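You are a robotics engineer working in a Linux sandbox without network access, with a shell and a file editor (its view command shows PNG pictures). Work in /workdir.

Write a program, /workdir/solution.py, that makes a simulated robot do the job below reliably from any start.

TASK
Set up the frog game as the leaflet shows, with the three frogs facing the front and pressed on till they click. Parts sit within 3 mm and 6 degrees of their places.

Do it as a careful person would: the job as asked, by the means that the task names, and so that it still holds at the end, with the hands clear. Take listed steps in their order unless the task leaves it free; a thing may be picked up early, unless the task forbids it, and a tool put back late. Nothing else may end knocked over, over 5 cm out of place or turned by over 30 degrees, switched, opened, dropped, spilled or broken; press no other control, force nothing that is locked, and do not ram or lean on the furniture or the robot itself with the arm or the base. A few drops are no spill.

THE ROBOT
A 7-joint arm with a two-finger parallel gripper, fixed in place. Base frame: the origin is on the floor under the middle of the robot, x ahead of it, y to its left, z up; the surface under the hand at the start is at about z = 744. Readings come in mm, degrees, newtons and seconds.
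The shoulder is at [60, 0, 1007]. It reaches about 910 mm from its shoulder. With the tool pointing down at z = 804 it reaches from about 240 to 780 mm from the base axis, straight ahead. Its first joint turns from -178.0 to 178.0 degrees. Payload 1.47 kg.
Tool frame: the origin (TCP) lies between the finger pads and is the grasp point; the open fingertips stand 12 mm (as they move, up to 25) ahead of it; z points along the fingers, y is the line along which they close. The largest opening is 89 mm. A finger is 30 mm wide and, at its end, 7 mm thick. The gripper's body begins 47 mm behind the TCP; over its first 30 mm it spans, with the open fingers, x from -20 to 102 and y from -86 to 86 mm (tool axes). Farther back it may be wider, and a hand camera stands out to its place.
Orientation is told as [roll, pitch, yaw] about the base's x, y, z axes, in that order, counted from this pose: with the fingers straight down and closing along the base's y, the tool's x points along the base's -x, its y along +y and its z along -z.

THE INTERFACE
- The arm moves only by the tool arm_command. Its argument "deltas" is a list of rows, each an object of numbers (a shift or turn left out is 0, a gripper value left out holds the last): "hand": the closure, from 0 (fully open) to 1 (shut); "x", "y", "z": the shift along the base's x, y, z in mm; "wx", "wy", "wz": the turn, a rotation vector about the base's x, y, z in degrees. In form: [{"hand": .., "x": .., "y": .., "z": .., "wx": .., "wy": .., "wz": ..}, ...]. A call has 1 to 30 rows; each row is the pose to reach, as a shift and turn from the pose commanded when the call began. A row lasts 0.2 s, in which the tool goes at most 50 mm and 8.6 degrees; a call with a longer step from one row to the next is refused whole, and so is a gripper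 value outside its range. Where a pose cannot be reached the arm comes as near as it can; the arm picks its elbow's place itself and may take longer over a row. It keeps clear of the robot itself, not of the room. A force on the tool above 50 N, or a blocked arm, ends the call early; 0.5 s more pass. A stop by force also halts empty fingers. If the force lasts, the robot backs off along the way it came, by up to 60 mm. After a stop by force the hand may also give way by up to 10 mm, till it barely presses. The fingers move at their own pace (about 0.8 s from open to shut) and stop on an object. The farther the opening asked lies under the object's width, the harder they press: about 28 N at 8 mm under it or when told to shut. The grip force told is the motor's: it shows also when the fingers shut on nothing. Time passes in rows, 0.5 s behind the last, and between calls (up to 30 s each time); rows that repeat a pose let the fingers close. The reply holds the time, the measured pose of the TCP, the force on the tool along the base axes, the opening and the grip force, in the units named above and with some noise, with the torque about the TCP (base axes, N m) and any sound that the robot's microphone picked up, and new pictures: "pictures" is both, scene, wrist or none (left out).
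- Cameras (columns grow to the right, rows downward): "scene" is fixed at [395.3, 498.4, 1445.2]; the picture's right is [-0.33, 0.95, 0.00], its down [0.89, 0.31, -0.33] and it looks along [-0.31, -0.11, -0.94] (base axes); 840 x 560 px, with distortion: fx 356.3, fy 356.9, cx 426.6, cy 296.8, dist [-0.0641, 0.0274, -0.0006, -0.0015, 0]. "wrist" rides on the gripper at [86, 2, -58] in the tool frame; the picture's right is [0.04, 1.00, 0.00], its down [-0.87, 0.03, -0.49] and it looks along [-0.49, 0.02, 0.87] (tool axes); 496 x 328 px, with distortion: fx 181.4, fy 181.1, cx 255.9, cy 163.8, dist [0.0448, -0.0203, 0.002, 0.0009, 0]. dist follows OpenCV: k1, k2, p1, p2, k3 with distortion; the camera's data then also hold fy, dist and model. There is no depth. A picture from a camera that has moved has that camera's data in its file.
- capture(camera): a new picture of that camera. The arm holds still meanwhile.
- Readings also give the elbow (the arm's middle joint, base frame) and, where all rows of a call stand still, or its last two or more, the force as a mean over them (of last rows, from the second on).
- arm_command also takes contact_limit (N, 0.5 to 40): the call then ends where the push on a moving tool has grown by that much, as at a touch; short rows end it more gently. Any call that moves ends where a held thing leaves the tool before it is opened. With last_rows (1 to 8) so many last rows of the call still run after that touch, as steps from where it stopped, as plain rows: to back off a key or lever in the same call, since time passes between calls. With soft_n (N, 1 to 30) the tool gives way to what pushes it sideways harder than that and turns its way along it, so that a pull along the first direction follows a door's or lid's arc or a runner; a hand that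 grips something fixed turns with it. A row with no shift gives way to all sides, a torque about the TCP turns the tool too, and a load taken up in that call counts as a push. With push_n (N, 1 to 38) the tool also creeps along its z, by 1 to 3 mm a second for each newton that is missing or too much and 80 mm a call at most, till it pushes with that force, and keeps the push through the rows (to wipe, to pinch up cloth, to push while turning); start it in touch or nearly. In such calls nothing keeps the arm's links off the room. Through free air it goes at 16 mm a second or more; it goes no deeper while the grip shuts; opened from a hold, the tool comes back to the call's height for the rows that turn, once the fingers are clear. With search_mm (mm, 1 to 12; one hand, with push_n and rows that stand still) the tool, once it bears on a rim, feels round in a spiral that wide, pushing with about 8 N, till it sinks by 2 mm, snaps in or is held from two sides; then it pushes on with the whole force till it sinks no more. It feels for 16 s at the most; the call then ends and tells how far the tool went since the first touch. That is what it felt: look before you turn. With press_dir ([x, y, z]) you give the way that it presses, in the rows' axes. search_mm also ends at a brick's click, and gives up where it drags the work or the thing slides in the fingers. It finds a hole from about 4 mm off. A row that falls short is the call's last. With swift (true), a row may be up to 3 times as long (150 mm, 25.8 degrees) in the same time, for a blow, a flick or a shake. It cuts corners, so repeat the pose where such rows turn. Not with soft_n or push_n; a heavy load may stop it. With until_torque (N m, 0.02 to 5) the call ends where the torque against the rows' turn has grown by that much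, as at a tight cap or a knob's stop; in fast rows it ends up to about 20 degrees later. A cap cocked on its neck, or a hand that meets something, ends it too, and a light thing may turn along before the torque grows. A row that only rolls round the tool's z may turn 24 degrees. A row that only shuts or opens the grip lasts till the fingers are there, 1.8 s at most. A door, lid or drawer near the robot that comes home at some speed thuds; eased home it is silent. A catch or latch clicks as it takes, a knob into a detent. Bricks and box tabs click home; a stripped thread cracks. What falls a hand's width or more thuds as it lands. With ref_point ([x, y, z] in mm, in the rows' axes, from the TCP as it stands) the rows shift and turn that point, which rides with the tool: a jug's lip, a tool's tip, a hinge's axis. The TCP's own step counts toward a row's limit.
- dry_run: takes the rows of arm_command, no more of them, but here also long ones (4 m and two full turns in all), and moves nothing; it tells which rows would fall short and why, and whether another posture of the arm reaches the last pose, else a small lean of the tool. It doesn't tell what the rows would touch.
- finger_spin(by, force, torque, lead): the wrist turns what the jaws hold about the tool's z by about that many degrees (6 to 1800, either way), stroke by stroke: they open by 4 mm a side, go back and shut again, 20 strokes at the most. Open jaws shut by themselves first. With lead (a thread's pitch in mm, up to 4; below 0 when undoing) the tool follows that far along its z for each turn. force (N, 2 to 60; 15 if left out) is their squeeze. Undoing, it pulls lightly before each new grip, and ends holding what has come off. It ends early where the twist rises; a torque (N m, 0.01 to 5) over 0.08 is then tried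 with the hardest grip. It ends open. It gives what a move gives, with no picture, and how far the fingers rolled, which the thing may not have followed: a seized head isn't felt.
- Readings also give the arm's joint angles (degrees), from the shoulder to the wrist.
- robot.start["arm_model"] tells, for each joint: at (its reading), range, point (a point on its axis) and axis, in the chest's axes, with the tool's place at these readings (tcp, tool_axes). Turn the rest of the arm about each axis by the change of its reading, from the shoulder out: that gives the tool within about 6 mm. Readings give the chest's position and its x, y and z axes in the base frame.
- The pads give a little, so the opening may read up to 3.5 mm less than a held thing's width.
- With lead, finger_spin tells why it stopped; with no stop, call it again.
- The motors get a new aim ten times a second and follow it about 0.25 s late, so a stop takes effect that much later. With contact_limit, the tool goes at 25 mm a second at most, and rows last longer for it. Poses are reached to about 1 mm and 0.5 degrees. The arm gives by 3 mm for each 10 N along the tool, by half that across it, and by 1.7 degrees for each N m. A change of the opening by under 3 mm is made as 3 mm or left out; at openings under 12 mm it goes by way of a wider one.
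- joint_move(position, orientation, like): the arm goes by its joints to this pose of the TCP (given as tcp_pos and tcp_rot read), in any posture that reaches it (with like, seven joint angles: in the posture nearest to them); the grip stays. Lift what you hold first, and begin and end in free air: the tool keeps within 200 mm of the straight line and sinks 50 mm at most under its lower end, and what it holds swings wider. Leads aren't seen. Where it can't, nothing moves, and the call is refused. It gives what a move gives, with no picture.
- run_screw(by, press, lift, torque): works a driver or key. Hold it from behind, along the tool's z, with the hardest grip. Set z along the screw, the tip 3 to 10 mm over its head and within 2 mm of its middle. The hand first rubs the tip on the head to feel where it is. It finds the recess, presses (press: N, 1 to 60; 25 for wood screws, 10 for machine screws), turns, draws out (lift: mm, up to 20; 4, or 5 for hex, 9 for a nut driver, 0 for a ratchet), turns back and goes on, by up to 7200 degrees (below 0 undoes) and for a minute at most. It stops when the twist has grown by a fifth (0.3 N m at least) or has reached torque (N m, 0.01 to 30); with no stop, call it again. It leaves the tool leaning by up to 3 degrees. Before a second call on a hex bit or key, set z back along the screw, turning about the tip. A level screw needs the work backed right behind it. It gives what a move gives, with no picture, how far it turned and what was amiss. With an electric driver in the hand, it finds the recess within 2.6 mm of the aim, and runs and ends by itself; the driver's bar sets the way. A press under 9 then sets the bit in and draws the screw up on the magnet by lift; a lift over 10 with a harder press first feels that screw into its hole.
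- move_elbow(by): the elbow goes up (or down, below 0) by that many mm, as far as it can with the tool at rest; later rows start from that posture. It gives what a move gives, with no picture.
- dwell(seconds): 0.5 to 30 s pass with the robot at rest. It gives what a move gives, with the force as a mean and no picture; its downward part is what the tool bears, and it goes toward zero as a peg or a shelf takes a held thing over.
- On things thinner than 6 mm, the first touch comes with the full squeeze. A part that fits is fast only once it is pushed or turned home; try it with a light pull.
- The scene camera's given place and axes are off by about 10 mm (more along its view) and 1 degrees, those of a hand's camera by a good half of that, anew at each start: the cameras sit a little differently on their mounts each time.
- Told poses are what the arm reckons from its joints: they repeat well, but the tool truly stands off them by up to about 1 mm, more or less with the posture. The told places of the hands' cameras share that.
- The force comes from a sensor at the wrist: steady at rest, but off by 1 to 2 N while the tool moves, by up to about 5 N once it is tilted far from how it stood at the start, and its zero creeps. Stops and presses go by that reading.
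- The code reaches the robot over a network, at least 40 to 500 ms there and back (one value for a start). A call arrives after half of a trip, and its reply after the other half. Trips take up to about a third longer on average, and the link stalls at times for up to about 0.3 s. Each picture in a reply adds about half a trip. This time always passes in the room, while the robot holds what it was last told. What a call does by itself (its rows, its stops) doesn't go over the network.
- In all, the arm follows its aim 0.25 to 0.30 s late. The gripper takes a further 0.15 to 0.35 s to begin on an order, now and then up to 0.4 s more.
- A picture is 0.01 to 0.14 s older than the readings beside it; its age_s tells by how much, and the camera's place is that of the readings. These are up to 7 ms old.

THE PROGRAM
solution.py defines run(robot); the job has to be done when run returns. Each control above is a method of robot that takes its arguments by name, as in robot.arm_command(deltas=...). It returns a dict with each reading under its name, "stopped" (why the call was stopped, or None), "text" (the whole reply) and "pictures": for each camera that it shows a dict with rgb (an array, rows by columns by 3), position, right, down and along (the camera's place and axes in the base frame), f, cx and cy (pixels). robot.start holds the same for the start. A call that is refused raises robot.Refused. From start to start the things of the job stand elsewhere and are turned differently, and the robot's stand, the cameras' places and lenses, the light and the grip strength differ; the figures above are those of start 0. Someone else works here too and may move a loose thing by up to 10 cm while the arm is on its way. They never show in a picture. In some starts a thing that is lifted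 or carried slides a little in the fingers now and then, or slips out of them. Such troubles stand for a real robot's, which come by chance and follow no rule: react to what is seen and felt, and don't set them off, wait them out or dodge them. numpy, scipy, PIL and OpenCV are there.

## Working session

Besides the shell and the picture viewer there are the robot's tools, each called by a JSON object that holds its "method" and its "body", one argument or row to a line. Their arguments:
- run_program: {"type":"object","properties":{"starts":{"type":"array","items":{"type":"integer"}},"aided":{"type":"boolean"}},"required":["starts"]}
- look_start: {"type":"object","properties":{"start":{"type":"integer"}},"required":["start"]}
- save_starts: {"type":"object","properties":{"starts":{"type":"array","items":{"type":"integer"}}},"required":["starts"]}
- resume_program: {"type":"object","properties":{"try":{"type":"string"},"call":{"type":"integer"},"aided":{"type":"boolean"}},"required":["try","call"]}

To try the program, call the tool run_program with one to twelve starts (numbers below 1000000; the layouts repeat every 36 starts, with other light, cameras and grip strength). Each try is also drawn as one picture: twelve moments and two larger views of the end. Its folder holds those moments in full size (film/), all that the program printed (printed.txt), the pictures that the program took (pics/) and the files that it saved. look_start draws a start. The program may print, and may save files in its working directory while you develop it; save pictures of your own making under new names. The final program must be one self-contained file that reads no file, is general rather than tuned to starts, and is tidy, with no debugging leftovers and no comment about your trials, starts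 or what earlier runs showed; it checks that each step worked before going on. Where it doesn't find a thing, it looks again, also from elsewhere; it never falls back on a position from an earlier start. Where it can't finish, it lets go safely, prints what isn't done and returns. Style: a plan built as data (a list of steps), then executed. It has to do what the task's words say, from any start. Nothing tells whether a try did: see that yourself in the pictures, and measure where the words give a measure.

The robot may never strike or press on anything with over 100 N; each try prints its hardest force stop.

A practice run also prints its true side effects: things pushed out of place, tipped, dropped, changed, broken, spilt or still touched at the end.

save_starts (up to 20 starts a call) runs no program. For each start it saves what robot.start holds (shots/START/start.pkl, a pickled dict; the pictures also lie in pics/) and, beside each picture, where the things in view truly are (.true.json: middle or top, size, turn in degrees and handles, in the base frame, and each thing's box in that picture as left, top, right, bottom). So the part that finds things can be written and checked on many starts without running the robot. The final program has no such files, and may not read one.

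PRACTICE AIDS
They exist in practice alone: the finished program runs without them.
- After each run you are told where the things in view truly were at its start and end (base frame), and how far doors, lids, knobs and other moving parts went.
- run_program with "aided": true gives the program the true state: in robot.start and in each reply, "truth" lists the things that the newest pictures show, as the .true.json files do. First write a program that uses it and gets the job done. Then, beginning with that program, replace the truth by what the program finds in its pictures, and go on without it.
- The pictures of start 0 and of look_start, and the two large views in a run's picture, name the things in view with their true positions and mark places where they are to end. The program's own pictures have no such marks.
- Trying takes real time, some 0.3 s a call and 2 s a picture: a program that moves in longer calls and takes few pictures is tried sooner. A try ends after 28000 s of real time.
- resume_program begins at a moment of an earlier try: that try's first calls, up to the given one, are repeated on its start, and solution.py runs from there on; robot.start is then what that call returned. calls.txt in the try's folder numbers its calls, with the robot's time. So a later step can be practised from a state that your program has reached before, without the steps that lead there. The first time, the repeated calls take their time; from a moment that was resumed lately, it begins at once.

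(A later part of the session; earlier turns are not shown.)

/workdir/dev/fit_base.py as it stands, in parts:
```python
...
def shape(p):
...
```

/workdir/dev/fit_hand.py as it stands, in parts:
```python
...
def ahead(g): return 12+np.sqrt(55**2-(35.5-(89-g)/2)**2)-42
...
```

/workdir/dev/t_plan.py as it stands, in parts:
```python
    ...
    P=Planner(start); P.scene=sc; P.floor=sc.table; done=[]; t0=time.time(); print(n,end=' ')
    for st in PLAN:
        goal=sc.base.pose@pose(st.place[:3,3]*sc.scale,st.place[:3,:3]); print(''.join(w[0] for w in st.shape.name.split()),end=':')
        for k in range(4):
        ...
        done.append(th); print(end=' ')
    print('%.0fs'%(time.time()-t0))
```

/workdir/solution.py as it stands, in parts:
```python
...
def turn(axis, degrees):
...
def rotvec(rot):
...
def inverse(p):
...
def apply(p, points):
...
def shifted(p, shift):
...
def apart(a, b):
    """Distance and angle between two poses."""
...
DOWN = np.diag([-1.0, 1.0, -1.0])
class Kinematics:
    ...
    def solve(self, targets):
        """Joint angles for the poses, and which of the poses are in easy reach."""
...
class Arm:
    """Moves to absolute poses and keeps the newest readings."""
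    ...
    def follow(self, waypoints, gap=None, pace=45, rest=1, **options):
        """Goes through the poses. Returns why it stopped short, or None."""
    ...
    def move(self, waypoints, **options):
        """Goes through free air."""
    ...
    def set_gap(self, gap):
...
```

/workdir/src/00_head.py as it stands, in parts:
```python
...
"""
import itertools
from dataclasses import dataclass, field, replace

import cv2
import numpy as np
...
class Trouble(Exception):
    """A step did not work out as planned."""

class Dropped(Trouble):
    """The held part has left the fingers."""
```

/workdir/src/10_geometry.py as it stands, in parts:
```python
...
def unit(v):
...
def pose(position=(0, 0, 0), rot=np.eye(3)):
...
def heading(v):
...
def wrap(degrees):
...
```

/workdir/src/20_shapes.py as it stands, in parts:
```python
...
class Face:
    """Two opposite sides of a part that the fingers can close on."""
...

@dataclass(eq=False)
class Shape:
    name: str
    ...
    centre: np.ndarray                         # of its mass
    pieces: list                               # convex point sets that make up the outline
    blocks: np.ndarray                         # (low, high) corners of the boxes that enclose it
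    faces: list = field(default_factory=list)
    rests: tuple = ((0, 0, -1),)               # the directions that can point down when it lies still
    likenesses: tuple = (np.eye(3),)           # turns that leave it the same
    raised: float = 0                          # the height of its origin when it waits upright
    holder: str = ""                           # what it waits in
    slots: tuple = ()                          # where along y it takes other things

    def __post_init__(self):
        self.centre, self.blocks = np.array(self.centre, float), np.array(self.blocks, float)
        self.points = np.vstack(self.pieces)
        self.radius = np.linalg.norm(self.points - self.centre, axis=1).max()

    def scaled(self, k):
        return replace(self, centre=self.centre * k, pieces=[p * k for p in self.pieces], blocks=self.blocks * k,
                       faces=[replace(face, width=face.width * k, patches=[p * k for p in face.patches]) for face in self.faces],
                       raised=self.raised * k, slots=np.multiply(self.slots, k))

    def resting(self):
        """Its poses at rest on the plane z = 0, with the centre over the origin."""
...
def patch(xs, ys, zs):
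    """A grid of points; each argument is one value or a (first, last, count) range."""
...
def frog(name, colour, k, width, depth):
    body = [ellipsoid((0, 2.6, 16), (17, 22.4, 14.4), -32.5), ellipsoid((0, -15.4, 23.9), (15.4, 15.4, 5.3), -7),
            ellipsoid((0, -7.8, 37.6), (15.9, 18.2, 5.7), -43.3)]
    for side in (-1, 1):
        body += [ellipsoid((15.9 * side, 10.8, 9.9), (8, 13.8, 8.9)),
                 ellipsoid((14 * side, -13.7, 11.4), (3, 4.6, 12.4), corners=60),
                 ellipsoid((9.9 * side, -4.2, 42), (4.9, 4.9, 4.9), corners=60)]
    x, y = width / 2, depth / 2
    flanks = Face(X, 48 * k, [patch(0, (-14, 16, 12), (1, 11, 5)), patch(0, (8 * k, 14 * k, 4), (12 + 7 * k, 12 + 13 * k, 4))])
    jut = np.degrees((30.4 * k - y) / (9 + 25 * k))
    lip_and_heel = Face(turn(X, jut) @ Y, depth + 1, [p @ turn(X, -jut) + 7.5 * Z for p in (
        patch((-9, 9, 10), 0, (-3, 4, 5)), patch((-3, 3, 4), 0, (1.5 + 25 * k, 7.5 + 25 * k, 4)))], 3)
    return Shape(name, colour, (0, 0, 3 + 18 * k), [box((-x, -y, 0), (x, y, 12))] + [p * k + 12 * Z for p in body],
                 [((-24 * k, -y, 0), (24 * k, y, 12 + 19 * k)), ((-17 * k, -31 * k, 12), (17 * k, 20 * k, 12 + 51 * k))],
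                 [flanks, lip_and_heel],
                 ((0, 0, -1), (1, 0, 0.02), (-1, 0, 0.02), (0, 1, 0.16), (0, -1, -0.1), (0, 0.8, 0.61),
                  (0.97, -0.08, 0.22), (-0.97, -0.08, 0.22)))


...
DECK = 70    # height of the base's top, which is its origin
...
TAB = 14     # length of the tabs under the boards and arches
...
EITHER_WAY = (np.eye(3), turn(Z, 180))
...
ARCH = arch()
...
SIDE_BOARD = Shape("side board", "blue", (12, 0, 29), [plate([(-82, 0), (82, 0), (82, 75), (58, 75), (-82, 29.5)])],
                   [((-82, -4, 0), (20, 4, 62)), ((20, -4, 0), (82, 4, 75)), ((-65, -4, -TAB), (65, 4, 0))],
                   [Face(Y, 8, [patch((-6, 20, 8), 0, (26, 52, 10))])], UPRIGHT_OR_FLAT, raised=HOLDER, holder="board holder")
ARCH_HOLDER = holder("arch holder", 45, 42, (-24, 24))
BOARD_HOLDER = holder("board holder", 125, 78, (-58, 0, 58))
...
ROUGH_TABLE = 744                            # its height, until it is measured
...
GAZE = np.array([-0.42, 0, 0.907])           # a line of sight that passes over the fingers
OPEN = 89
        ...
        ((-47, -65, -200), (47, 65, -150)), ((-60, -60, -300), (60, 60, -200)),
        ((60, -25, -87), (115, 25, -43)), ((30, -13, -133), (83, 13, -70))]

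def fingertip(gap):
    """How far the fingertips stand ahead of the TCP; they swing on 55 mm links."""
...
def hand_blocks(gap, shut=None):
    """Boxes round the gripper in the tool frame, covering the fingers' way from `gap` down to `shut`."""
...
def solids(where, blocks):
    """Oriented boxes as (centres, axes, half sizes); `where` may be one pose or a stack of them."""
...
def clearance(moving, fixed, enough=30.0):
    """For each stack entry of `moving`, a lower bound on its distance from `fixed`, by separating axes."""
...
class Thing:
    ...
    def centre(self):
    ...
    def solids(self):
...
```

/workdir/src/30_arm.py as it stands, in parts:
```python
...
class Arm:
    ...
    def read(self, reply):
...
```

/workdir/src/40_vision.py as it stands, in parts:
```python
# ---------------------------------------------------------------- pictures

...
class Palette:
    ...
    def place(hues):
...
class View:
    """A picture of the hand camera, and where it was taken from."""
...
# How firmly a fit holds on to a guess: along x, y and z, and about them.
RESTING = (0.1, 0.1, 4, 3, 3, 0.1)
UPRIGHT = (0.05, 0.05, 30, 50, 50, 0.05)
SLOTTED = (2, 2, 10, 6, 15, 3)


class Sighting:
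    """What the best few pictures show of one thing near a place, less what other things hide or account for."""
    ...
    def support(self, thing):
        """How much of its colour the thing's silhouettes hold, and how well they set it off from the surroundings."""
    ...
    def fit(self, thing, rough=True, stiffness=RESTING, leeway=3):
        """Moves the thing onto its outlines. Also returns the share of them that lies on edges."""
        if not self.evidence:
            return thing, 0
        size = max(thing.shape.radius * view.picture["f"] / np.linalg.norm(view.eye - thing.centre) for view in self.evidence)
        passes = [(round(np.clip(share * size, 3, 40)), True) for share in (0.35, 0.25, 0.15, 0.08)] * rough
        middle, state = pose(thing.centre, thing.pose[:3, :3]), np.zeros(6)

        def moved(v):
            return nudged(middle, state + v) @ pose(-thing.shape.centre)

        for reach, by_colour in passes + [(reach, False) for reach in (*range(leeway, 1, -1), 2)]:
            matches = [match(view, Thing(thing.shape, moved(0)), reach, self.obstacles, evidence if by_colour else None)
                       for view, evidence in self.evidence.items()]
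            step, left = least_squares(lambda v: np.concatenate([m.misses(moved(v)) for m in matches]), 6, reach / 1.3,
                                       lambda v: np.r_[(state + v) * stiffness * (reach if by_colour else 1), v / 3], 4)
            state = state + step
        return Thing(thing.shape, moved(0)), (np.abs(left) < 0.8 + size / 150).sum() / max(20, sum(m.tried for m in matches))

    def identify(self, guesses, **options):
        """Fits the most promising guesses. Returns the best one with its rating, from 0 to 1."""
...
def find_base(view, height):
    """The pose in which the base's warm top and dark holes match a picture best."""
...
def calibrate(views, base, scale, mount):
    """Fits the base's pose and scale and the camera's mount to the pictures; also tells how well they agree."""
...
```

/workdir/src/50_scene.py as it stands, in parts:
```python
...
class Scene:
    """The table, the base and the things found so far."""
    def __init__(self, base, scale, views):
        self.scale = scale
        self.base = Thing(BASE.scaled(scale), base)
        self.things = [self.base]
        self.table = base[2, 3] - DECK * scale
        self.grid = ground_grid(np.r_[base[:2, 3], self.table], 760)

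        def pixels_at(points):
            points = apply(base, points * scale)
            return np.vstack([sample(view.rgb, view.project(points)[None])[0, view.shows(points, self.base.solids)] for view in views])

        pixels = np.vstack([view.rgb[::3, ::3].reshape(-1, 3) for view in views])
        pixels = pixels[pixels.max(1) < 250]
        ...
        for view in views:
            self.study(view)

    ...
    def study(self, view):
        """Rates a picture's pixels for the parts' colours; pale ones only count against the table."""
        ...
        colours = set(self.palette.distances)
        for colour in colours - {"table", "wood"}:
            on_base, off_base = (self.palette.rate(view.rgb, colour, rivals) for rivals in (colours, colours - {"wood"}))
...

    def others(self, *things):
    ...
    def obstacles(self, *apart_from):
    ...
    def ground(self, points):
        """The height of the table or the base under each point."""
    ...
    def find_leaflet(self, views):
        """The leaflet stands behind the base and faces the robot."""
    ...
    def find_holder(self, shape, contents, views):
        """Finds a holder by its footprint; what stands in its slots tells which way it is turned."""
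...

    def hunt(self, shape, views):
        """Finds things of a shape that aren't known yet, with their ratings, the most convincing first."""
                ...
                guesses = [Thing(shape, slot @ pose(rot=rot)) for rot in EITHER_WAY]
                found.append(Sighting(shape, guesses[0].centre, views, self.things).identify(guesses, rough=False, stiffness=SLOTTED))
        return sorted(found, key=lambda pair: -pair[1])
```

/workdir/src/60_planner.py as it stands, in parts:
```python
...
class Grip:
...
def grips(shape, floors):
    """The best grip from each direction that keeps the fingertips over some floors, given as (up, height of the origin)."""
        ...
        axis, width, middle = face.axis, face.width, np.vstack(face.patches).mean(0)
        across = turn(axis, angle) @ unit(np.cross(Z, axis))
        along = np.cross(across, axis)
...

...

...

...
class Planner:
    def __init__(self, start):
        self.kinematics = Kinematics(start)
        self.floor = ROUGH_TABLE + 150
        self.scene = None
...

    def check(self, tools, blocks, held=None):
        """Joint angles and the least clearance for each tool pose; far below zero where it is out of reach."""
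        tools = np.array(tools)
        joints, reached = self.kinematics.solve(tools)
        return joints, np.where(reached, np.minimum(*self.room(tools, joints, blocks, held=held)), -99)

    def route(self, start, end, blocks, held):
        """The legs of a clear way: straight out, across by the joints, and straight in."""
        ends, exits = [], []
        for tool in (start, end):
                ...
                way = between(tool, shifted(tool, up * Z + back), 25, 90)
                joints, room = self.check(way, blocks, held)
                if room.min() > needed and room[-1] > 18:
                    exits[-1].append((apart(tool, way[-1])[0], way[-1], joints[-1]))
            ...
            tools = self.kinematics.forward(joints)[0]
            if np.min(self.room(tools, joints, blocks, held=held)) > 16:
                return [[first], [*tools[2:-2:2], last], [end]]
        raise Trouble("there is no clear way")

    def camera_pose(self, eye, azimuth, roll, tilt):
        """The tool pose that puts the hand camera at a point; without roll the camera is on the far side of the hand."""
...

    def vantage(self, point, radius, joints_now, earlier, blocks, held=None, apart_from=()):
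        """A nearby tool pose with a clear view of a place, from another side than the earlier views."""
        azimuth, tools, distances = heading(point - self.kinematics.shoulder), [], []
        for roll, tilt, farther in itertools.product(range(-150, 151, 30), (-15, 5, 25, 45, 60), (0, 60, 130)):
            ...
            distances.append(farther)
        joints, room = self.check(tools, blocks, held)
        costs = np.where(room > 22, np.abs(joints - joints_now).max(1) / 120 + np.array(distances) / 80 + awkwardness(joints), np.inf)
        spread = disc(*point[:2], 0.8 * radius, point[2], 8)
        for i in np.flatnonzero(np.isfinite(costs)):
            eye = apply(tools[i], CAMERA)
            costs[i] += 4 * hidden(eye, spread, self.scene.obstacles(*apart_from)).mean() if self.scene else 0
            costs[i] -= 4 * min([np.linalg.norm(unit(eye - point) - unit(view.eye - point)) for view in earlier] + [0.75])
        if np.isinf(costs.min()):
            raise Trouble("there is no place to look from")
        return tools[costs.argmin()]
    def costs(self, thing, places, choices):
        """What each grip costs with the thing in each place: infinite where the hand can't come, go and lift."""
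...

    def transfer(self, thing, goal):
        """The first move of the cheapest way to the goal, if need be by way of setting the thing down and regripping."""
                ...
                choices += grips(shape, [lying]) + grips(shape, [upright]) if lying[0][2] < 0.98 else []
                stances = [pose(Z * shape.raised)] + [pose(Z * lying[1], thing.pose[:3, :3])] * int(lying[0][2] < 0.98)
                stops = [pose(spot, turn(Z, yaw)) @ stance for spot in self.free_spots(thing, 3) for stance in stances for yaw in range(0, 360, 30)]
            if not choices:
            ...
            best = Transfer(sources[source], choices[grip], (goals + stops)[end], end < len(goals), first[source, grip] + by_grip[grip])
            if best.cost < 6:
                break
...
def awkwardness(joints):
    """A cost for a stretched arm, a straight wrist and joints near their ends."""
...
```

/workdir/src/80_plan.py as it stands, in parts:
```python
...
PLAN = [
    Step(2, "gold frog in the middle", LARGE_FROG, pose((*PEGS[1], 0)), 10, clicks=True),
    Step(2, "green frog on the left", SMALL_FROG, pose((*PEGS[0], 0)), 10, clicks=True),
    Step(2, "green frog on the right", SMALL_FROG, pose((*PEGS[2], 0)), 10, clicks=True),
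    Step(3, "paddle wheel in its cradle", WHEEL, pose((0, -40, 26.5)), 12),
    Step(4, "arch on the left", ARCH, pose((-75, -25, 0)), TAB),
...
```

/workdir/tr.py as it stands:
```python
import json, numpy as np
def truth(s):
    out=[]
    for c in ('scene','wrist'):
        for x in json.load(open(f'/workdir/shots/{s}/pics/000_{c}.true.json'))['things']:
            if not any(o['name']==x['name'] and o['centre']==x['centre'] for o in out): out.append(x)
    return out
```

```bash
cd /workdir && cat > dev/t_v.py <<'E'
from dev.lib import *
for n,(sc,start) in pickle.load(open('dev/scenes.pkl','rb')).items():
    P=Planner(start); P.scene=sc; P.floor=sc.table
    for t in sc.things:
        if 'frog' in t.shape.name and n in (114,129,126,111,109):
            d=t.centre-P.kinematics.shoulder; az=heading(d)
            near=sorted((round(clearance(solids(t.pose[None],t.shape.blocks),o.solids,100.)[0]),o.shape.name) for o in sc.others(t))[:2]
            lying=(t.pose[2,:3],t.pose[2,3]-sc.table)
            G=grips(t.shape,[lying]); C=P.costs(t,[t.pose],G)[0]
            print(n,t.shape.name,'r',round(np.hypot(*d[:2])),'up',t.pose[2,:3],'x/y/z hd',[round(wrap(heading(t.pose[:3,i])-az)) for i in range(3)],near,len(G),np.isfinite(C).sum())
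            if n==109 and t.pose[2,2]<.5:
                G=grips(t.shape,[lying,(Z,0)]); print([(round(np.degrees(np.arccos(-g.pose[2,2]))),round(g.cost,2)) for g in G],P.costs(t,[t.pose],G)[0])
                for g in G[::4]:
                    for w in (t.pose,pose([400,0,sc.table])):
                        m=solids((w@g.pose)[None],hand_blocks(g.gap,g.width-2)); print((m[0][...,2]-(np.abs(m[1][...,2,:])*m[2]).sum(-1))[0]-sc.table)
E
python3 -m dev.t_v; python3 - <<'E'
from tr import truth
import numpy as np
for s in range(36):
    print(s,[(x['name'][:7],round(np.hypot(x['centre'][0]-60,x['centre'][1])),x.get('tilt',0)) for x in truth(s) if 'frog' in x['name'] and 'centre' in x and (np.hypot(x['centre'][0]-60,x['centre'][1])>690)],end='; ')
E
```

```text
109 gold frog r 633 up [-0. -0.  1.] x/y/z hd [108, -162, 177] [(15, 'green frog'), (29, 'leaflet')] 72 16
109 green frog r 580 up [ 0. -0.  1.] x/y/z hd [92, -178, -149] [(15, 'gold frog'), (38, 'green frog')] 72 9
109 green frog r 587 up [ 1.    0.   -0.02] x/y/z hd [-50, -144, -54] [(38, 'green frog'), (45, 'arch holder')] 36 21
[(31, np.float64(4.89)), (31, np.float64(5.32)), (31, np.float64(4.89)), (31, np.float64(5.32)), (45, np.float64(4.49)), (45, np.float64(4.92)), (45, np.float64(4.49)), (45, np.float64(4.92)), (60, np.float64(4.6)), (60, np.float64(5.03)), (60, np.float64(4.6)), (60, np.float64(5.03))] [ inf  inf  inf  inf  inf  inf  inf  inf 1.   1.   1.5  1.49]
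[  5.38   4.2   14.5   25.77  32.04   5.42   4.25  14.56  25.84  32.11  31.02  29.26  86.7   59.33  72.1  -51.84 -10.77]
[  7.91   9.    23.97  46.24  56.9    2.82   3.91  17.75  38.05  48.42  56.58  72.09  67.71 132.5  169.62  97.66 107.24]
[  3.74   3.65  16.56  33.82  42.82   3.78   3.7   16.62  33.89  42.9   45.65  52.76 100.35  99.69 124.97 -23.45  18.34]
[  7.44   7.44  20.76  38.35  46.96   2.35   2.35  14.54  30.16  38.48  43.03  50.25  42.01  97.36 123.9  101.48 100.61]
[  3.16   4.18  18.82  40.88  52.     3.2    4.22  18.87  40.95  52.08  58.48  73.99 108.48 134.57 170.65   7.86  47.52]
[  8.76   7.66  18.45  30.15  36.08   3.66   2.57  12.22  21.97  27.61  28.34  26.74  15.45  57.29  71.48 100.37  89.2 ]
111 gold frog r 734 up [0. 0. 1.] x/y/z hd [-102, -12, 107] [(39, 'base'), (68, 'leaflet')] 72 16
111 green frog r 726 up [ 1.    0.   -0.02] x/y/z hd [-149, 118, -152] [(60, 'arch holder'), (74, 'arch')] 36 16
111 green frog r 544 up [ 1.    0.   -0.02] x/y/z hd [27, -66, 24] [(15, 'silver ring'), (24, 'arch holder')] 36 20
114 gold frog r 708 up [-0.  0.  1.] x/y/z hd [-81, 9, -105] [(23, 'arch holder'), (36, 'arch')] 72 14
114 green frog r 647 up [ 0. -0.  1.] x/y/z hd [-12, 78, 95] [(27, 'base'), (60, 'gold frog')] 72 8
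114 green frog r 793 up [ 1.    0.   -0.02] x/y/z hd [69, -23, 67] [(39, 'leaflet'), (49, 'gold ring')] 36 0
126 gold frog r 774 up [ 0. -0.  1.] x/y/z hd [50, 140, -179] [(17, 'silver ring'), (57, 'green frog')] 72 18
126 green frog r 662 up [ 0. -0.  1.] x/y/z hd [13, 103, 176] [(26, 'silver ring'), (32, 'green frog')] 72 20
126 green frog r 627 up [-0. -0.  1.] x/y/z hd [121, -149, -165] [(32, 'green frog'), (42, 'base')] 72 14
129 gold frog r 728 up [ 1.    0.   -0.02] x/y/z hd [12, -80, 10] [(27, 'green frog'), (81, 'green frog')] 36 6
129 green frog r 599 up [-0.  0.  1.] x/y/z hd [-126, -36, 178] [(30, 'arch holder'), (40, 'base')] 72 12
129 green frog r 822 up [ 1.    0.   -0.02] x/y/z hd [96, 5, 95] [(27, 'gold frog'), (100, 'arch')] 36 0
0 []; 1 []; 2 []; 3 [('large g', 732, 0), ('small g', 720, 90)]; 4 []; 5 [('small g', 692, 90)]; 6 [('large g', 705, 0), ('small g', 793, 90)]; 7 []; 8 [('small g', 781, 90), ('small g', 713, 90)]; 9 []; 10 [('small g', 706, 0), ('small g', 750, 90)]; 11 [('large g', 699, 0)]; 12 [('small g', 702, 90)]; 13 [('small g', 723, 90)]; 14 []; 15 []; 16 []; 17 [('small g', 706, 90)]; 18 [('large g', 775, 0)]; 19 [('small g', 701, 0)]; 20 [('small g', 700, 0)]; 21 [('large g', 737, 92), ('small g', 818, 90)]; 22 []; 23 []; 24 []; 25 []; 26 []; 27 []; 28 []; 29 []; 30 [('large g', 710, 0), ('small g', 713, 0)]; 31 []; 32 [('small g', 691, 90)]; 33 []; 34 []; 35 []; 
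```

```bash
cd /workdir && python3 - <<'E'
import re
p='src/20_shapes.py'; s=open(p).read()
s=s.replace("""    return Shape(name, colour, (0, 0, 3 + 18 * k),""","""    crown_and_sole = Face(Z, 12 + 51 * k, [patch((-5, 5, 5), (-18 * k - 4, -18 * k + 10, 6), 6 + 25.5 * k)], 3)
    return Shape(name, colour, (0, 0, 3 + 18 * k),""").replace("[flanks, lip_and_heel],","[flanks, lip_and_heel, crown_and_sole],")
open(p,'w').write(s)
p='src/60_planner.py'; s=open(p).read()
s=s.replace("unit(np.cross(Z, axis))","unit(np.cross(np.eye(3)[np.abs(axis).argmin()], axis))")
s=s.replace("""                stances = [pose(Z * shape.raised)] + [pose(Z * lying[1], thing.pose[:3, :3])] * int(lying[0][2] < 0.98)
""","""                stances = [rest for rest in shape.resting() if rest[2, :3] @ (Z + lying[0]) > 0.93 + lying[0][2]][bool(shape.holder):]
""")
open(p,'w').write(s)
p='src/80_plan.py'; s=open(p).read()
L=s.split('\n'); i=[k for k,l in enumerate(L) if 'gold frog in' in l][0]; L[i:i+3]=L[i+1:i+3]+[L[i]]; open(p,'w').write('\n'.join(L))
p='dev/t_plan.py'; s=open(p).read()
s=s.replace("    P=Planner(start);","    SH={st.shape.name:st.shape for st in PLAN}\n    for t in sc.things:\n        if t.shape.name in SH: t.shape=SH[t.shape.name].scaled(sc.scale)\n    P=Planner(start);").replace("for st in PLAN:\n        goal","for st in PLAN[:int(os.environ.get('N',13))]:\n        goal").replace("(time.time()-t0))","(time.time()-t0),flush=True)")
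open(p,'w').write(s)
E
N=3 timeout 500 python3 -m cProfile -s tottime -m dev.t_plan 111 114 126 129 122 108 | head -24
```

```text
108 gf:2.6 gf:16.1+11.5(31>60)+2.6 gf:16.5+11.8(61>31)+2.7 34s
111 gf:11.8(31>60)+2.6 gf:16.2+11.6(31>60)+2.6 gf:4.6(15>15) 34s
114 gf:4.4n gf:18.6(30>30)+12.4(61>31)+2.6 gf:2.7 22s
122 gf:2.6 gf:2.9 gf:3.5 3s
126 gf:2.8 gf:3.5 gf:5.2(15>15) 3s
129 gf:2.9 gf:19.0(30>30)+12.4(61>31)+2.6 gf:18.8(14>14)+11.8(61>31)+2.7 36s
         49653870 function calls (49639154 primitive calls) in 132.479 seconds

   Ordered by: internal time

   ncalls  tottime  percall  cumtime  percall filename:lineno(function)
   106850   38.620    0.000   47.736    0.000 30_arm.py:19(forward)
     4196   14.271    0.003   14.271    0.003 {built-in method numpy._core._multiarray_umath.c_einsum}
     4464   11.638    0.003   76.461    0.017 30_arm.py:32(solve)
     4086   11.389    0.003   11.389    0.003 60_planner.py:22(beside)
   250322    8.691    0.000    8.691    0.000 {method 'reduce' of 'numpy.ufunc' objects}
     4196    7.594    0.002   32.533    0.008 20_shapes.py:171(clearance)
   318228    7.222    0.000   15.394    0.000 numeric.py:1556(cross)
    98208    5.837    0.000    6.745    0.000 _linalg.py:382(solve)
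  1909368    2.757    0.000    4.294    0.000 numeric.py:1420(normalize_axis_tuple)
   213700    2.611    0.000    2.808    0.000 shape_base.py:380(stack)
   954684    1.921    0.000    7.049    0.000 numeric.py:1482(moveaxis)
  1511641    1.906    0.000    2.645    0.000 _twodim_base_impl.py:176(eye)
       56    1.350    0.024  118.937    2.124 60_planner.py:114(costs)
```

```bash
cd /workdir && python3 - <<'E'
from tr import truth
import numpy as np,pickle
for s in range(36):
    T=truth(s); st=pickle.load(open(f'shots/{s}/start.pkl','rb'))
    pol=lambda c:(round(np.degrees(np.arctan2(c[1],c[0]-60))),round(np.hypot(c[0]-60,c[1])))
    B=[x for x in T if 'game base' in x['name']]; L=[x for x in T if x['name']=='leaflet']
    A=[pol(x['centre'])[0] for x in T if 'centre' in x and x['name']!='leaflet']
    print(s,'tcp',pol(st['tcp_pos']),round(st['tcp_pos'][2]),'B',[pol(b['centre']) for b in B[:1]],'L',[pol(b['centre']) for b in L[:1]],min(A),max(A),end=' | ' if s%2==0 else '\n')
print(truth(3)[2]); print(st['text'][:900])
E
cat dev/t_base.py
```

```text
0 tcp (96, 398) 1039 B [(71, 532)] L [] 17 96 | 1 tcp (4, 351) 1092 B [] L [] 14 90
2 tcp (19, 335) 1092 B [] L [] -1 91 | 3 tcp (20, 334) 1098 B [] L [] 8 84
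4 tcp (90, 441) 1050 B [(70, 504)] L [] 13 96 | 5 tcp (48, 492) 1060 B [(47, 555)] L [(49, 873)] 3 79
6 tcp (9, 399) 1013 B [] L [] 10 84 | 7 tcp (16, 334) 1103 B [] L [] 8 91
8 tcp (47, 491) 1054 B [(51, 579)] L [] 10 83 | 9 tcp (72, 436) 1018 B [(57, 520)] L [(61, 827)] 5 89
10 tcp (48, 461) 1121 B [(63, 523)] L [] 16 96 | 11 tcp (92, 367) 1067 B [(64, 549)] L [] 14 89
12 tcp (-66, 486) 1017 B [(-20, 439)] L [] -67 29 | 13 tcp (37, 407) 1095 B [(50, 540)] L [] 7 84
14 tcp (86, 517) 1078 B [(65, 486)] L [] 16 92 | 15 tcp (-8, 397) 1088 B [(31, 501)] L [] -36 59
16 tcp (50, 432) 1127 B [(38, 446)] L [] -5 77 | 17 tcp (22, 335) 1093 B [(57, 479)] L [] 12 88
18 tcp (-8, 314) 1076 B [] L [] 2 83 | 19 tcp (75, 409) 1044 B [(68, 557)] L [] 21 94
20 tcp (56, 324) 1064 B [(62, 518)] L [] 15 90 | 21 tcp (67, 423) 1067 B [(48, 558)] L [] 0 82
22 tcp (34, 411) 1056 B [(43, 454)] L [] -3 76 | 23 tcp (51, 339) 1034 B [(69, 585)] L [] 21 92
24 tcp (-27, 455) 1047 B [] L [] -26 46 | 25 tcp (30, 410) 1025 B [(58, 449)] L [] -5 93
26 tcp (41, 487) 1009 B [(58, 506)] L [] 2 86 | 27 tcp (4, 355) 1106 B [] L [] 4 88
28 tcp (20, 334) 1062 B [(36, 500)] L [] -19 57 | 29 tcp (49, 422) 1113 B [(51, 457)] L [] -4 81
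30 tcp (47, 491) 1090 B [(61, 587)] L [] 19 90 | 31 tcp (17, 377) 1032 B [] L [] 17 101
32 tcp (-19, 334) 1116 B [] L [] 1 80 | 33 tcp (1, 438) 1036 B [] L [] 8 96
34 tcp (78, 518) 1059 B [(55, 468)] L [(55, 808)] -2 85 | 35 tcp (72, 441) 1060 B [(58, 467)] L [(53, 705)] 8 87
{'name': 'blue side board', 'centre': [132.0, 663.0, 796.0], 'size': [158.0, 8.0, 86.0], 'yaw': 40.0, 'tilt': 0, 'foot_top_z': [753.0, 839.0], 'box': [597, 411, 626, 516]}
t: 0.0
tcp_pos: [192.9, 420.4, 1060.1]
tcp_rot: [0.0, 0.0, 0.0]
force: [0.0, 0.0, 0.0]
ft_torque: [0.0, 0.0, 0.0]
finger_gap: 88.7
gripper_force: 0.1
joint angles: [71.3, -7.5, 1.1, 109.9, 0.2, 77.6, -107.7]
elbow: [63.1, 13.0, 1304.0]
chest position: [0.0, -0.2, 1006.8]
chest axes: [[1.0, 0.0004, 0.0], [-0.0004, 1.0, 0.0], [0.0, 0.0, 1.0]]
from dev.lib import *
out={}
for n,L in logs([int(a) for a in sys.argv[1:]]):
    vs=[View(l['pic'],l['pose'],l['gap']) for l in L['log']]; tags=[l['tag'] for l in L['log']]
    B=[t for t in L['truth'] if 'game base' in t['name']][0]
    t0=time.time(); r=[find_base(v,811) for v in vs[:3]]; t1=time.time()
    k=int(np.argmax([a[0] for a in r])); base,s,m=r[k][1],.96,np.eye(4); use=[vs[k]]; ag=[]
    base,s,m,a=calibrate(use,base,s,m); ag.append(a)
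    for v,t in zip(vs,tags):
        if t=='cal':
            use.append(v); base,s,m,a=calibrate(use,base,s,m); ag.append(a)
    print(n,[(round(a[0],2),int(np.linalg.norm(a[1][:2,3]-B['centre'][:2])),int(wrap(heading(a[1][:,0])-B['yaw']))) for a in r],np.array(ag))
    print('    err',base[:2,3]-B['centre'][:2],round(wrap(heading(base[:,0])-B['yaw']),1),'table',round(base[2,3]-70*s-B['foot_top_z'][0],1),'s',round(s,3),round(B['size'][0]/320,3),m[:3,3],rotvec(m[:3,:3]),round(t1-t0,1),round(time.time()-t1,1))
    out[n]=(base,s,m)
if len(sys.argv)==1: pickle.dump(out,open('dev/cal.pkl','wb'))
```

```bash
cd /workdir && python3 - <<'E'
def sub(p,*pairs):
    s=open(p).read()
    for a,b in pairs:
        assert s.count(a)==1,(p,a,s.count(a)); s=s.replace(a,b)
    open(p,'w').write(s)
open('dev/ed.py','w').write('''def sub(p,*pairs):
    p='/workdir/'+p; s=open(p).read()
    for a,b in pairs:
        assert s.count(a)==1,(p,a,s.count(a)); s=s.replace(a,b)
    open(p,'w').write(s)
''')
sub('src/00_head.py',('''class Dropped(Trouble):''','''class NoWay(Trouble):
    """The hand can't get to a pose."""


class Dropped(Trouble):'''))
sub('src/20_shapes.py',
 ("((60, -25, -87), (115, 25, -43))","((58, -28, -90), (119, 28, -39))"),
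 ("""    slots: tuple = ()                          # where along y it takes other things
""","""    slots: tuple = ()                          # where along y it takes other things
    saddle: float = 0                          # the height at which the fingertips bear when it is pressed on
"""),
 ("slots=np.multiply(self.slots, k))","slots=np.multiply(self.slots, k), saddle=self.saddle * k)"),
 ("(-0.97, -0.08, 0.22)))","(-0.97, -0.08, 0.22)), saddle=12 + 21 * k)"))
sub('src/40_vision.py',
 ("""RESTING = (0.1, 0.1, 4, 3, 3, 0.1)
UPRIGHT = (0.05, 0.05, 30, 50, 50, 0.05)
SLOTTED = (2, 2, 10, 6, 15, 3)
""","""RESTING = np.diag([0.1, 0.1, 4, 3, 3, 0.1])
UPRIGHT = np.diag([0.05, 0.05, 30, 50, 50, 0.05])
SLOTTED = np.diag([2, 2, 10, 10, 10, 3])
GRIPPED = np.diag([2, 6, 2, 20, 2, 20])
"""),
 ("np.r_[(state + v) * stiffness *","np.r_[stiffness @ (state + v) *"))
sub('src/60_planner.py',
 ("self.floor = ROUGH_TABLE + 150","self.floor = ROUGH_TABLE + 90"),
 ('''    def check(self, tools, blocks, held=None):
        """Joint angles and the least clearance for each tool pose; far below zero where it is out of reach."""
        tools = np.array(tools)
        joints, reached = self.kinematics.solve(tools)
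        return joints, np.where(reached, np.minimum(*self.room(tools, joints, blocks, held=held)), -99)
''','''    def check(self, tools, blocks, held=None):
        """Joint angles, clearance and height for each tool pose; the clearance is far below zero where it is out of reach."""
        tools = np.array(tools)
        joints, reached = self.kinematics.solve(tools)
        room, height = self.room(tools, joints, blocks, held=held)
        return joints, np.where(reached, room, -99), height
'''),
 ("ends, exits = [], []","exits = []"),
 ('''                joints, room = self.check(way, blocks, held)
                if room.min() > needed and room[-1] > 18:''','''                joints, room, height = self.check(way, blocks, held)
                if room.min() > max(needed, -20) and room[-1] > 18 and height[-1] > HEADROOM + 2:'''),
 ('''            if np.min(self.room(tools, joints, blocks, held=held)) > 16:
                return [[first], [*tools[2:-2:2], last], [end]]
        raise Trouble(''','''            room, height = self.room(tools, joints, blocks, held=held)
            if room.min() > 16 and height.min() > HEADROOM:
                return [first, first, *tools[2:-2:2], last]
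        raise NoWay('''),
 ('"""The legs of a clear way: straight out, across by the joints, and straight in."""','"""A clear way, straight out and then across by the joints, to a pose from which the end is straight ahead."""'),
 ('''        joints, room = self.check(tools, blocks, held)
        costs = np.where(room > 22, np.abs(joints - joints_now).max(1) / 120 + np.array(distances) / 80 + awkwardness(joints), np.inf)
''','''        joints, room, height = self.check(tools, blocks)
        costs = np.abs(joints - joints_now).max(1) / 120 + np.array(distances) / 80 + awkwardness(joints)
        costs[(room < 22) | (height < HEADROOM + 3)] = np.inf
'''),
 ("def vantage(self, point, radius, joints_now, earlier, blocks, held=None, apart_from=()):","def vantage(self, thing, joints_now, earlier, blocks):"),
 ('''clear view of a place, from another side than the earlier views."""
''','''clear view of a thing, from another side than the earlier views."""
        point, radius = thing.centre, thing.shape.radius
'''),
 ("self.scene.obstacles(*apart_from)).mean() if self.scene else 0","self.scene.obstacles(thing)).mean()"),
 ('raise Trouble("there is no place','raise NoWay("there is no place'),
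 ("@dataclass(eq=False)\nclass Grip:","HEADROOM = 68  # the hand travels at least this high, over any loose part\n\n\n@dataclass(eq=False)\nclass Grip:"))
sub('src/50_scene.py',
 ('for colour in colours - {"table", "wood"}:','for colour in colours - {"table"}:'),
 ('''        self.things = [self.base]
''','''        self.things = [self.base]
        self.placed = {}  # the things that are in their places, by step
        self.shapes = {step.shape: step.shape.scaled(scale) for step in PLAN}
'''),
 ('''        return sorted(found, key=lambda pair: -pair[1])
''','''        return sorted(found, key=lambda pair: -pair[1])

    def loose(self, shape):
        return [thing for thing in self.others(*self.placed.values()) if thing.shape is shape]

    def missing(self):
        """The shapes of the parts whose whereabouts are unknown, the largest first."""
        shapes = Counter(self.shapes[step.shape] for step in PLAN) - Counter(thing.shape for thing in self.things)
        return sorted(shapes.elements(), key=lambda shape: -shape.radius)

    def take_stock(self, views):
        """Finds everything anew, but for the parts in their places."""
        self.things = [self.base, *self.placed.values()]
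        self.things.append(self.find_leaflet(views))
        for shape, contents in ((BOARD_HOLDER, SIDE_BOARD), (ARCH_HOLDER, ARCH)):
            self.things.append(self.find_holder(shape.scaled(self.scale), self.shapes[contents], views)[0])
        for shape in self.missing():
            self.things += [thing for thing, rating in self.hunt(shape, views, 0.3)[:1] if rating > 0.2]

    def goal(self, step):
        return self.base.pose @ pose(step.place[:3, 3] * self.scale, step.place[:3, :3])

    def track_base(self, views, *in_the_way):
        """Refits the base; the parts on it go along."""
        sighting = Sighting(self.base.shape, self.base.centre + 5 * Z, views, self.others(self.base) + list(in_the_way))
        seen, agreement = sighting.fit(self.base, False, UPRIGHT, 4)
        if agreement < 0.4:
            seen, agreement = sighting.fit(Thing(self.base.shape, find_base(views[-1], self.base.centre[2])), False, UPRIGHT, 14)
        if agreement < 0.4:
            raise Trouble("the base is not to be seen")
        change = pose(np.r_[seen.centre[:2], self.base.centre[2]], turn(Z, heading(seen.pose[:, 0]))) @ inverse(self.base.pose)
        for thing in (self.base, *self.placed.values()):
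            thing.pose = change @ thing.pose
'''),
 ("def hunt(self, shape, views):","def hunt(self, shape, views, slot_credit=0):"),
 ("""                found.append(Sighting(shape, guesses[0].centre, views, self.things).identify(guesses, rough=False, stiffness=SLOTTED))
""","""                thing, rating = Sighting(shape, guesses[0].centre, views, self.things).identify(guesses, rough=False, stiffness=SLOTTED, leeway=4)
                found.append((thing, rating + slot_credit))
"""))
sub('src/00_head.py',("import itertools\n","import itertools\nfrom collections import Counter\nfrom contextlib import suppress\n"))
E
cat > src/70_game.py <<'E'
# ---------------------------------------------------------------- looking and handling

SLACK = 5  # a part that stops higher than this over its seat has not gone in


class Game:
    """The robot at work on the game."""

    def __init__(self, robot):
        self.robot, self.arm, self.planner = robot, Arm(robot), Planner(robot.start)
        self.mount = np.eye(4)  # how the hand camera sits against its told pose
        self.scene = None
        self.held = None        # the part in the fingers, in the tool frame
        self.origin = None      # where that part was picked up
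        self.surveys = 0

    def look(self):
        view = View(self.robot.capture(camera="wrist")["pictures"]["wrist"], self.arm.pose, self.arm.gap, self.mount)
        if self.scene:
            self.scene.study(view)
        return view

    def go(self, target, gap=None):
        """Travels to a pose; near other things it feels its way."""
        gaps = self.arm.gap, gap or self.arm.gap
        way = self.planner.route(self.arm.aim, target, hand_blocks(max(gaps), min(gaps)), self.held)
        self.arm.move(way, gap=gap)
        if apart(way[-1], target)[0] > 1:
            self.arm.move([target], contact_limit=7)

    def tour(self, stations):
        """Pictures from those of the camera's (azimuth, distance, height, tilt) stations that can be reached."""
        for azimuth, distance, height, tilt in stations:
            eye = self.planner.kinematics.shoulder * (1, 1, 0) + turn(Z, azimuth) @ (distance, 0, ROUGH_TABLE + height)
            with suppress(NoWay):
                self.go(self.planner.camera_pose(eye, azimuth, 0, tilt), OPEN)
                yield self.look()

    def inspect(self, thing, count, earlier=()):
        """Adds close pictures of a thing from different sides."""
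        views = list(earlier)
        for _ in range(count):
            self.go(self.planner.vantage(thing, self.arm.joints, views, hand_blocks(self.arm.gap)))
            views.append(self.look())
        return views

    def get_bearings(self):
        """Finds the base, calibrates the camera on it and surveys the table."""
        shoulder, overview = self.planner.kinematics.shoulder, []
        azimuths = sorted(range(-95, 130, 35), key=lambda azimuth: abs(azimuth - heading(self.arm.pose[:3, 3] - shoulder)))
        for view in self.tour((azimuth, distance, 400, tilt) for distance, tilt in ((500, 20), (560, 30)) for azimuth in azimuths):
            overview.append(view)
            views = [view]
            base, scale, mount, agreement = calibrate(views, find_base(view, ROUGH_TABLE + DECK), 0.96, np.eye(4))
            for roll, tilt, distance in ((0, 30, 260), (65, 10, 230), (140, 30, 240), (0, 0, 220), (-65, 40, 250), (-140, 10, 230)):
                if agreement < 0.55:
                    break
                tool = self.planner.camera_pose(base[:3, 3], heading(base[:3, 3] - shoulder), roll, tilt)
                with suppress(NoWay):
                    self.go(tool @ pose(-distance * GAZE))
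                    views.append(self.look())
                    base, scale, mount, agreement = calibrate(views, base, scale, mount)
            if agreement > 0.55 and len(views) > 3:
                self.mount, views = mount, overview[:-1] + views
                for earlier in views:
                    earlier.camera = earlier.told @ mount
                views += self.circuit(base)
                self.planner.scene = self.scene = Scene(base, scale, views)
                self.planner.floor = self.scene.table
                return self.scene.take_stock(views)
        raise Trouble("the game's base is not to be seen")

    def circuit(self, base):
        """Pictures of the table around the base, from other stations each time."""
        middle, rise = heading(base[:3, 3] - self.planner.kinematics.shoulder) + 11 * np.sin(2 * self.surveys), 25 * (self.surveys % 3)
        self.surveys += 1
        return list(self.tour([(middle + side, 490, 290 + rise, 5) for side in (35, 10, -15, -40, -65)]
                              + [(middle + side, 660, 300 + rise, 22) for side in (-58, -38, -18, 5, 35)]))

    def survey(self):
        views = self.circuit(self.scene.base.pose) + self.inspect(self.scene.base, 3)
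        self.scene.track_base(views)
        self.scene.take_stock(views)

    def locate(self, thing):
        """Looks closely at a loose part and follows it if it has moved. Returns it as it lies now."""
        for _ in range(3):
            views = self.inspect(thing, 2)
            self.scene.things.remove(thing)
            found = self.scene.hunt(thing.shape, views)
            found = [candidate for candidate, rating in found if rating > max(0.3, 0.6 * found[0][1])]
            if not found:
                raise Trouble(f"the {thing.shape.name} is not where it was")
            expected, thing = thing.centre, min(found, key=lambda candidate: np.linalg.norm(candidate.centre - thing.centre))
            self.scene.things.append(thing)
            if np.linalg.norm(thing.centre - expected) < 30:
                break
        return thing

    def close_in(self, tool, gap):
        """Brings the fingers over a part to a pose, and squeezes it."""
        self.arm.move([tool], within=(0.9, 0.6), contact_limit=4)
        self.arm.set_gap(gap)

    def pick(self, thing, transfer):
        tool, name = transfer.source @ transfer.grip.pose, thing.shape.name
        self.go(tool @ pose(-45 * Z), transfer.grip.gap)
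        sighting = Sighting(thing.shape, thing.centre, [self.look()], self.scene.others(thing))
        seen, agreement = sighting.fit(thing, False, SLOTTED)
        if sighting.evidence and (agreement < 0.25 or np.linalg.norm(seen.centre - thing.centre) > 4):
            raise Trouble(f"the {name} has moved")
        self.close_in(tool, transfer.grip.width - 12)
        if abs(self.arm.gap - transfer.grip.width) > 4.5:
            self.release(transfer.grip.gap)
            raise Trouble(f"the fingers did not get hold of the {name}")
        self.scene.things.remove(thing)
        self.held, self.origin = Thing(thing.shape, inverse(transfer.grip.pose)), transfer
        self.arm.move([shifted(tool, (thing.shape.raised + 20) * Z)], pace=8)

    def check_hold(self):
        """Sees how the part sits in the fingers by now."""
        view = self.look()
        part = Thing(self.held.shape, view.tool @ self.held.pose)
        stiffness = GRIPPED @ np.kron(np.eye(2), view.tool[:3, :3].T)
        seen, agreement = Sighting(part.shape, part.centre, [view], self.scene.things).fit(part, False, stiffness, 6)
        return view, seen, agreement

    def put(self, place, travel):
        """Lowers the held part into a place, feeling for the opening if need be, and lets go."""
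        arm = self.arm
        self.go(shifted(place, (travel + 25) * Z) @ inverse(self.held.pose))
        for _ in range(3):
            self.check_hold()
            tool = place @ inverse(self.held.pose)
            arm.move([shifted(tool, (travel + 5) * Z)], within=(0.45, 0.3), pace=8)
            arm.follow([shifted(tool, -4 * Z)], pace=3, contact_limit=4)
            if travel and (arm.pose - tool)[2, 3] > SLACK:
                arm.follow([arm.aim], rest=2, push_n=8, search_mm=6, press_dir=[0, 0, -1])
            if (arm.pose - tool)[2, 3] < SLACK:
                thing, self.held = Thing(self.held.shape, place), None
                self.scene.things.append(thing)
                self.release(self.origin.grip.gap)
                return thing
            arm.move([shifted(arm.aim, ((tool - arm.aim)[2, 3] + travel + 15) * Z)], pace=8)
        raise Trouble(f"the {self.held.shape.name} does not go in")

    def release(self, gap):
        self.arm.set_gap(gap)
        self.arm.move([self.arm.aim @ pose(-45 * Z)], pace=12)

    def confirm(self, step, thing):
        """Checks by eye that the part sits in its place."""
        goal = self.scene.goal(step)
        views = self.inspect(thing, 1, [self.look()])
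        guesses = [Thing(thing.shape, goal @ pose(rot=turn(Z, yaw))) for yaw in range(0, 360 if step.clicks else 1, 90)]
        seen, rating = Sighting(thing.shape, thing.centre, views, self.scene.others(thing)).identify(guesses, rough=False, stiffness=SLOTTED)
        return views, seen, rating

    def press(self, thing):
        """Holds a frog by its body, with the fingertips on its hind legs, and bears down till it clicks."""
        arm, shape = self.arm, thing.shape
        width = 0.65 * shape.faces[0].width
        choices = [Grip(pose((0, 2, shape.saddle + fingertip(width)), rot @ DOWN), width, width + 14, 0) for rot in EITHER_WAY]
        tool = thing.pose @ choices[self.planner.costs(thing, [thing.pose], choices).argmin()].pose
        self.go(shifted(tool, 45 * Z), width + 14)
        self.close_in(tool, 0)
        unloaded = arm.force * (0, 0, 1)
        for _ in range(16):
            if "snap" in arm.heard or (arm.force - unloaded)[2] > 40:
                break
            arm.follow([shifted(arm.aim, arm.force * (0.6, 0.6, 0) - 3 * Z)], rest=2)
        arm.follow([shifted(tool, (arm.pose - tool)[2, 3] * Z)], pace=8)
        self.release(width + 14)
        if "snap" not in arm.heard:
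            raise Trouble(f"the {shape.name} did not click")

    def bring(self, step):
        """Takes the handiest of the step's parts to its place, setting it down for a new grip where needed."""
        shape = self.scene.shapes[step.shape]
        if self.scene.missing():
            self.survey()
        candidates = self.scene.loose(shape)
        if not candidates:
            raise Trouble(f"no {shape.name} is to be seen")
        thing = min(candidates, key=lambda candidate: self.planner.transfer(candidate, self.scene.goal(step), False).cost)
        for _ in range(5):
            thing = self.locate(thing)
            transfer = self.planner.transfer(thing, self.scene.goal(step))
            if np.isinf(transfer.cost):
                raise Trouble(f"the fingers can't get at the {shape.name}")
            self.pick(thing, transfer)
            self.arm.heard = ""
            thing = self.put(transfer.destination, step.travel * transfer.final)
            if transfer.final:
                return thing
        raise Trouble(f"the {shape.name} can't be brought into a good grip")

    def perform(self, step):
        thing = self.bring(step)
        self.confirm(step, thing)
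        self.scene.placed[step] = thing
        if step.clicks:
            self.press(thing)

    def recover(self, trouble):
        """Frees the hand after a mishap, and follows up a part that has slipped out."""
        if self.held and not isinstance(trouble, Dropped):
            self.put(self.origin.source, TAB * bool(self.held.shape.holder))
        elif self.held:
            part, self.held = Thing(self.held.shape, self.arm.pose @ self.held.pose), None
            part.pose = shifted(part.pose, (self.scene.ground(part.centre) + 15 - part.centre[2]) * Z)
            self.scene.things.append(part)
            self.locate(part)
        else:
            self.arm.follow([self.arm.aim @ pose(-30 * Z)], contact_limit=10)


E
cat > src/90_run.py <<'E'

ATTEMPTS = 4


def execute(game, steps):
    """Does the steps of one stage, coming back to those that fail. Returns the ones that are left."""
    for _ in range(ATTEMPTS):
        for step in list(steps):
            try:
                game.perform(step)
                steps.remove(step)
            except Trouble as trouble:
                print(f"{step.title}: {trouble}")
                with suppress(Trouble):
                    game.recover(trouble)
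    return steps


def run(robot):
    game = Game(robot)
    game.get_bearings()
    undone = []
    for _, steps in itertools.groupby(PLAN, lambda step: step.stage):
        undone += execute(game, list(steps))
    print("Not done: " + ", ".join(step.title for step in undone) if undone else "The game is set up.")
E
python3 - <<'E'
from dev.ed import sub
sub('src/60_planner.py',("def transfer(self, thing, goal):","def transfer(self, thing, goal, may_regrip=True):"),("if best.cost < 6:","if best.cost < 6 or not may_regrip:"))
E
cat > dev/wrap.py <<'E'

# ======== dev wrapper
import pickle,time,traceback,functools
np.set_printoptions(precision=1,suppress=True,linewidth=200)
_F=None; _R=None
def D(*a):
    print('[%d]'%len(_R.log),*a,file=_F,flush=True)
class Recorder:
    def __init__(s,r): s.r=r; s.start=r.start; s.Refused=r.Refused; s.log=[]; s.truth=[]
    def __getattr__(s,name):
        def call(**kw):
            try: rep=getattr(s.r,name)(**kw)
            except s.Refused as e: s.log.append((name,kw,str(e))); D('REFUSED',name,e); raise
            k=dict(rep); k['pictures']={c:{a:b for a,b in p.items() if a!='rgb'} for c,p in rep.get('pictures',{}).items()}
            s.log.append((name,kw,k))
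            if name=='capture': s.truth=rep.get('truth',[])
            if rep.get('stopped') or rep.get('heard') or 'out of reach' in rep['text'] or 'push_n' in kw:
                D('   ',{a:b for a,b in kw.items() if a not in('deltas','press_dir')},'stop:',str(rep.get('stopped'))[:90],'| heard',rep.get('heard'),'OOR' if 'out of reach' in rep['text'] else '',rep.get('the tool went since the first touch',''),'F',rep.get('force'))
            return rep
        return call
KEY={'green frog':'green frog','gold frog':'gold frog','paddle wheel':'wheel','arch':'white arch','gold ring':'gold thr','silver ring':'silver thr','back board':'back board','side board':'side board','arch holder':'arch holder','leaflet':'leaflet','board holder':'board holder','base':'game base'}
def terr(thing):
    P=apply(thing.pose,thing.shape.points); c=[t for t in _R.truth if KEY[thing.shape.name] in t['name'] and 'centre' in t]
    if not c: return ''
    t=min(c,key=lambda t:np.linalg.norm(t['centre']-thing.centre)); R=turn(Z,t['yaw']); Q=P@R; m=R@(Q.min(0)+Q.max(0))/2
    per=360//len(thing.shape.likenesses); tilt=np.degrees(np.arccos(np.clip(thing.pose[2,2],-1,1)))
    return '<err %s top%.1f y%.1f t%.0f/%d>'%(m[:2]-t['centre'][:2],P[:,2].max()-t['foot_top_z'][1],(heading(thing.pose[:,0])-t['yaw']+per/2)%per-per/2 if tilt<45 and per>20 else 0,tilt,t.get('tilt',0))
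def six(a,b):
    d=inverse(a)@b; return np.r_[d[:3,3],rotvec(d[:3,:3])]
def brief(t): return '%s %s yaw%.0f up%s'%(t.shape.name,t.centre.round(),heading(t.pose[:,0]),t.pose[2,:3] if t.pose[2,2]<.98 else '')
def hook(cls,name):
    def deco(f):
        if hasattr(cls,name):
            orig=getattr(cls,name); setattr(cls,name,lambda s,*a,**k:f(functools.partial(orig,s),s,*a,**k))
    return deco
exec(HOOKS)
_run=run
def run(robot,out='dev.txt',save=True):
    global _F,_R
    _F=open(out,'w'); _R=Recorder(robot); t0=time.time()
    try: _run(_R)
    except Exception: D(traceback.format_exc()); raise
    finally:
        D('END real %.0fs cpu %.0fs'%(time.time()-t0,time.process_time()))
        if save: pickle.dump(dict(log=_R.log,start={k:v for k,v in robot.start.items() if k!='pictures'}),open('rec.pkl','wb'))
E
cat > dev/hooks.py <<'E'
@hook(Game,'get_bearings')
def _(f,g):
    f(); D('base',brief(g.scene.base),'s %.3f'%g.scene.scale,'table %.1f'%g.scene.table,'mount',six(np.eye(4),g.mount))
@hook(Scene,'take_stock')
def _(f,sc,views):
    f(views); D('STOCK',len(views),'views; missing',[s.name for s in sc.missing()])
@hook(Scene,'hunt')
def _(f,sc,shape,views,*a):
    r=f(shape,views,*a); D('  hunt',' | '.join('%s %.2f %s'%(brief(t),q,terr(t) if len(views)<5 and q>.3 else '') for t,q in r[:1 if a else 3])); return r
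@hook(Game,'perform')
def _(f,g,step):
    D('==',step.title)
    try: return f(step)
    except Trouble as e: D('TROUBLE',e); raise
@hook(Game,'recover')
def _(f,g,*a):
    try: return f(*a)
    except Trouble as e: D('TROUBLE in recover',e); raise
@hook(Game,'pick')
def _(f,g,thing,tr):
    ln=lambda T:round(np.degrees(np.arccos(min(1,-(T@tr.grip.pose)[2,2]))))
    D('  pick cost %.1f lean %d>%d axis %s final %s width %.1f gap %.1f'%(tr.cost,ln(tr.source),ln(tr.destination),'xyz'[np.abs(tr.grip.pose[:3,1]).argmax()],tr.final,tr.grip.width,tr.grip.gap))
    g.tag='standoff'; f(thing,tr); D('  held gap',g.arm.gap)
@hook(Game,'close_in')
def _(f,g,tool,gap):
    f(tool,gap); D('  closed: off',six(tool,g.arm.pose),'gap',g.arm.gap,'F',g.arm.force)
@hook(Sighting,'fit')
def _(f,s,thing,*a,**k):
    r=f(thing,*a,**k)
    who=traceback.extract_stack()[-3].name
    if who not in('identify','<listcomp>','find_holder','find_leaflet','<lambda>','<genexpr>'):
        D('  fit/%s'%who,len(s.evidence),six(thing.pose@pose(thing.shape.centre),r[0].pose@pose(thing.shape.centre)),'agree %.2f fill %.2f'%(r[1],s.support(r[0])[1]),terr(thing),terr(r[0]))
    return r
@hook(Game,'confirm')
def _(f,g,step,thing):
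    views,seen,rating=f(step,thing); s=Sighting(thing.shape,thing.centre,views,g.scene.others(thing))
    D('  confirm',six(g.scene.goal(step),seen.pose),'%.2f fill %.2f'%(rating,s.support(seen)[1]),terr(seen))
    b=g.scene.base; Sighting(b.shape,b.centre+5*Z,views,g.scene.others(b)).fit(b,False,UPRIGHT,4)
@hook(Game,'put')
def _(f,g,place,travel):
    g.dev_tool=lambda:place@inverse(g.dev_held.pose); g.dev_held=g.held; r=f(place,travel); g.dev_tool=None; return r
@hook(Game,'release')
def _(f,g,gap):
    if getattr(g,'dev_tool',None): D('  release: off',six(g.dev_tool(),g.arm.pose),'F',g.arm.force)
    f(gap)
@hook(Game,'go')
def _(f,g,target,*a):
    f(target,*a); q=g.planner.kinematics.solve([target])[0][0]
    if np.abs(q-g.arm.joints).max()>20: D('  POSTURE',q.round(),g.arm.joints.round())
E
cat > build.sh <<'E'
#!/bin/sh
# build.sh [dev]
cd /workdir; cat src/*.py > solution.py
if [ "$1" = dev ]; then { echo "HOOKS=r'''"; cat dev/hooks.py; echo "'''"; cat dev/wrap.py; } >> solution.py; fi
python3 -c "exec(open('solution.py').read())" && wc -l solution.py
E
chmod +x build.sh; ./build.sh dev
```

```text
1441 solution.py
```

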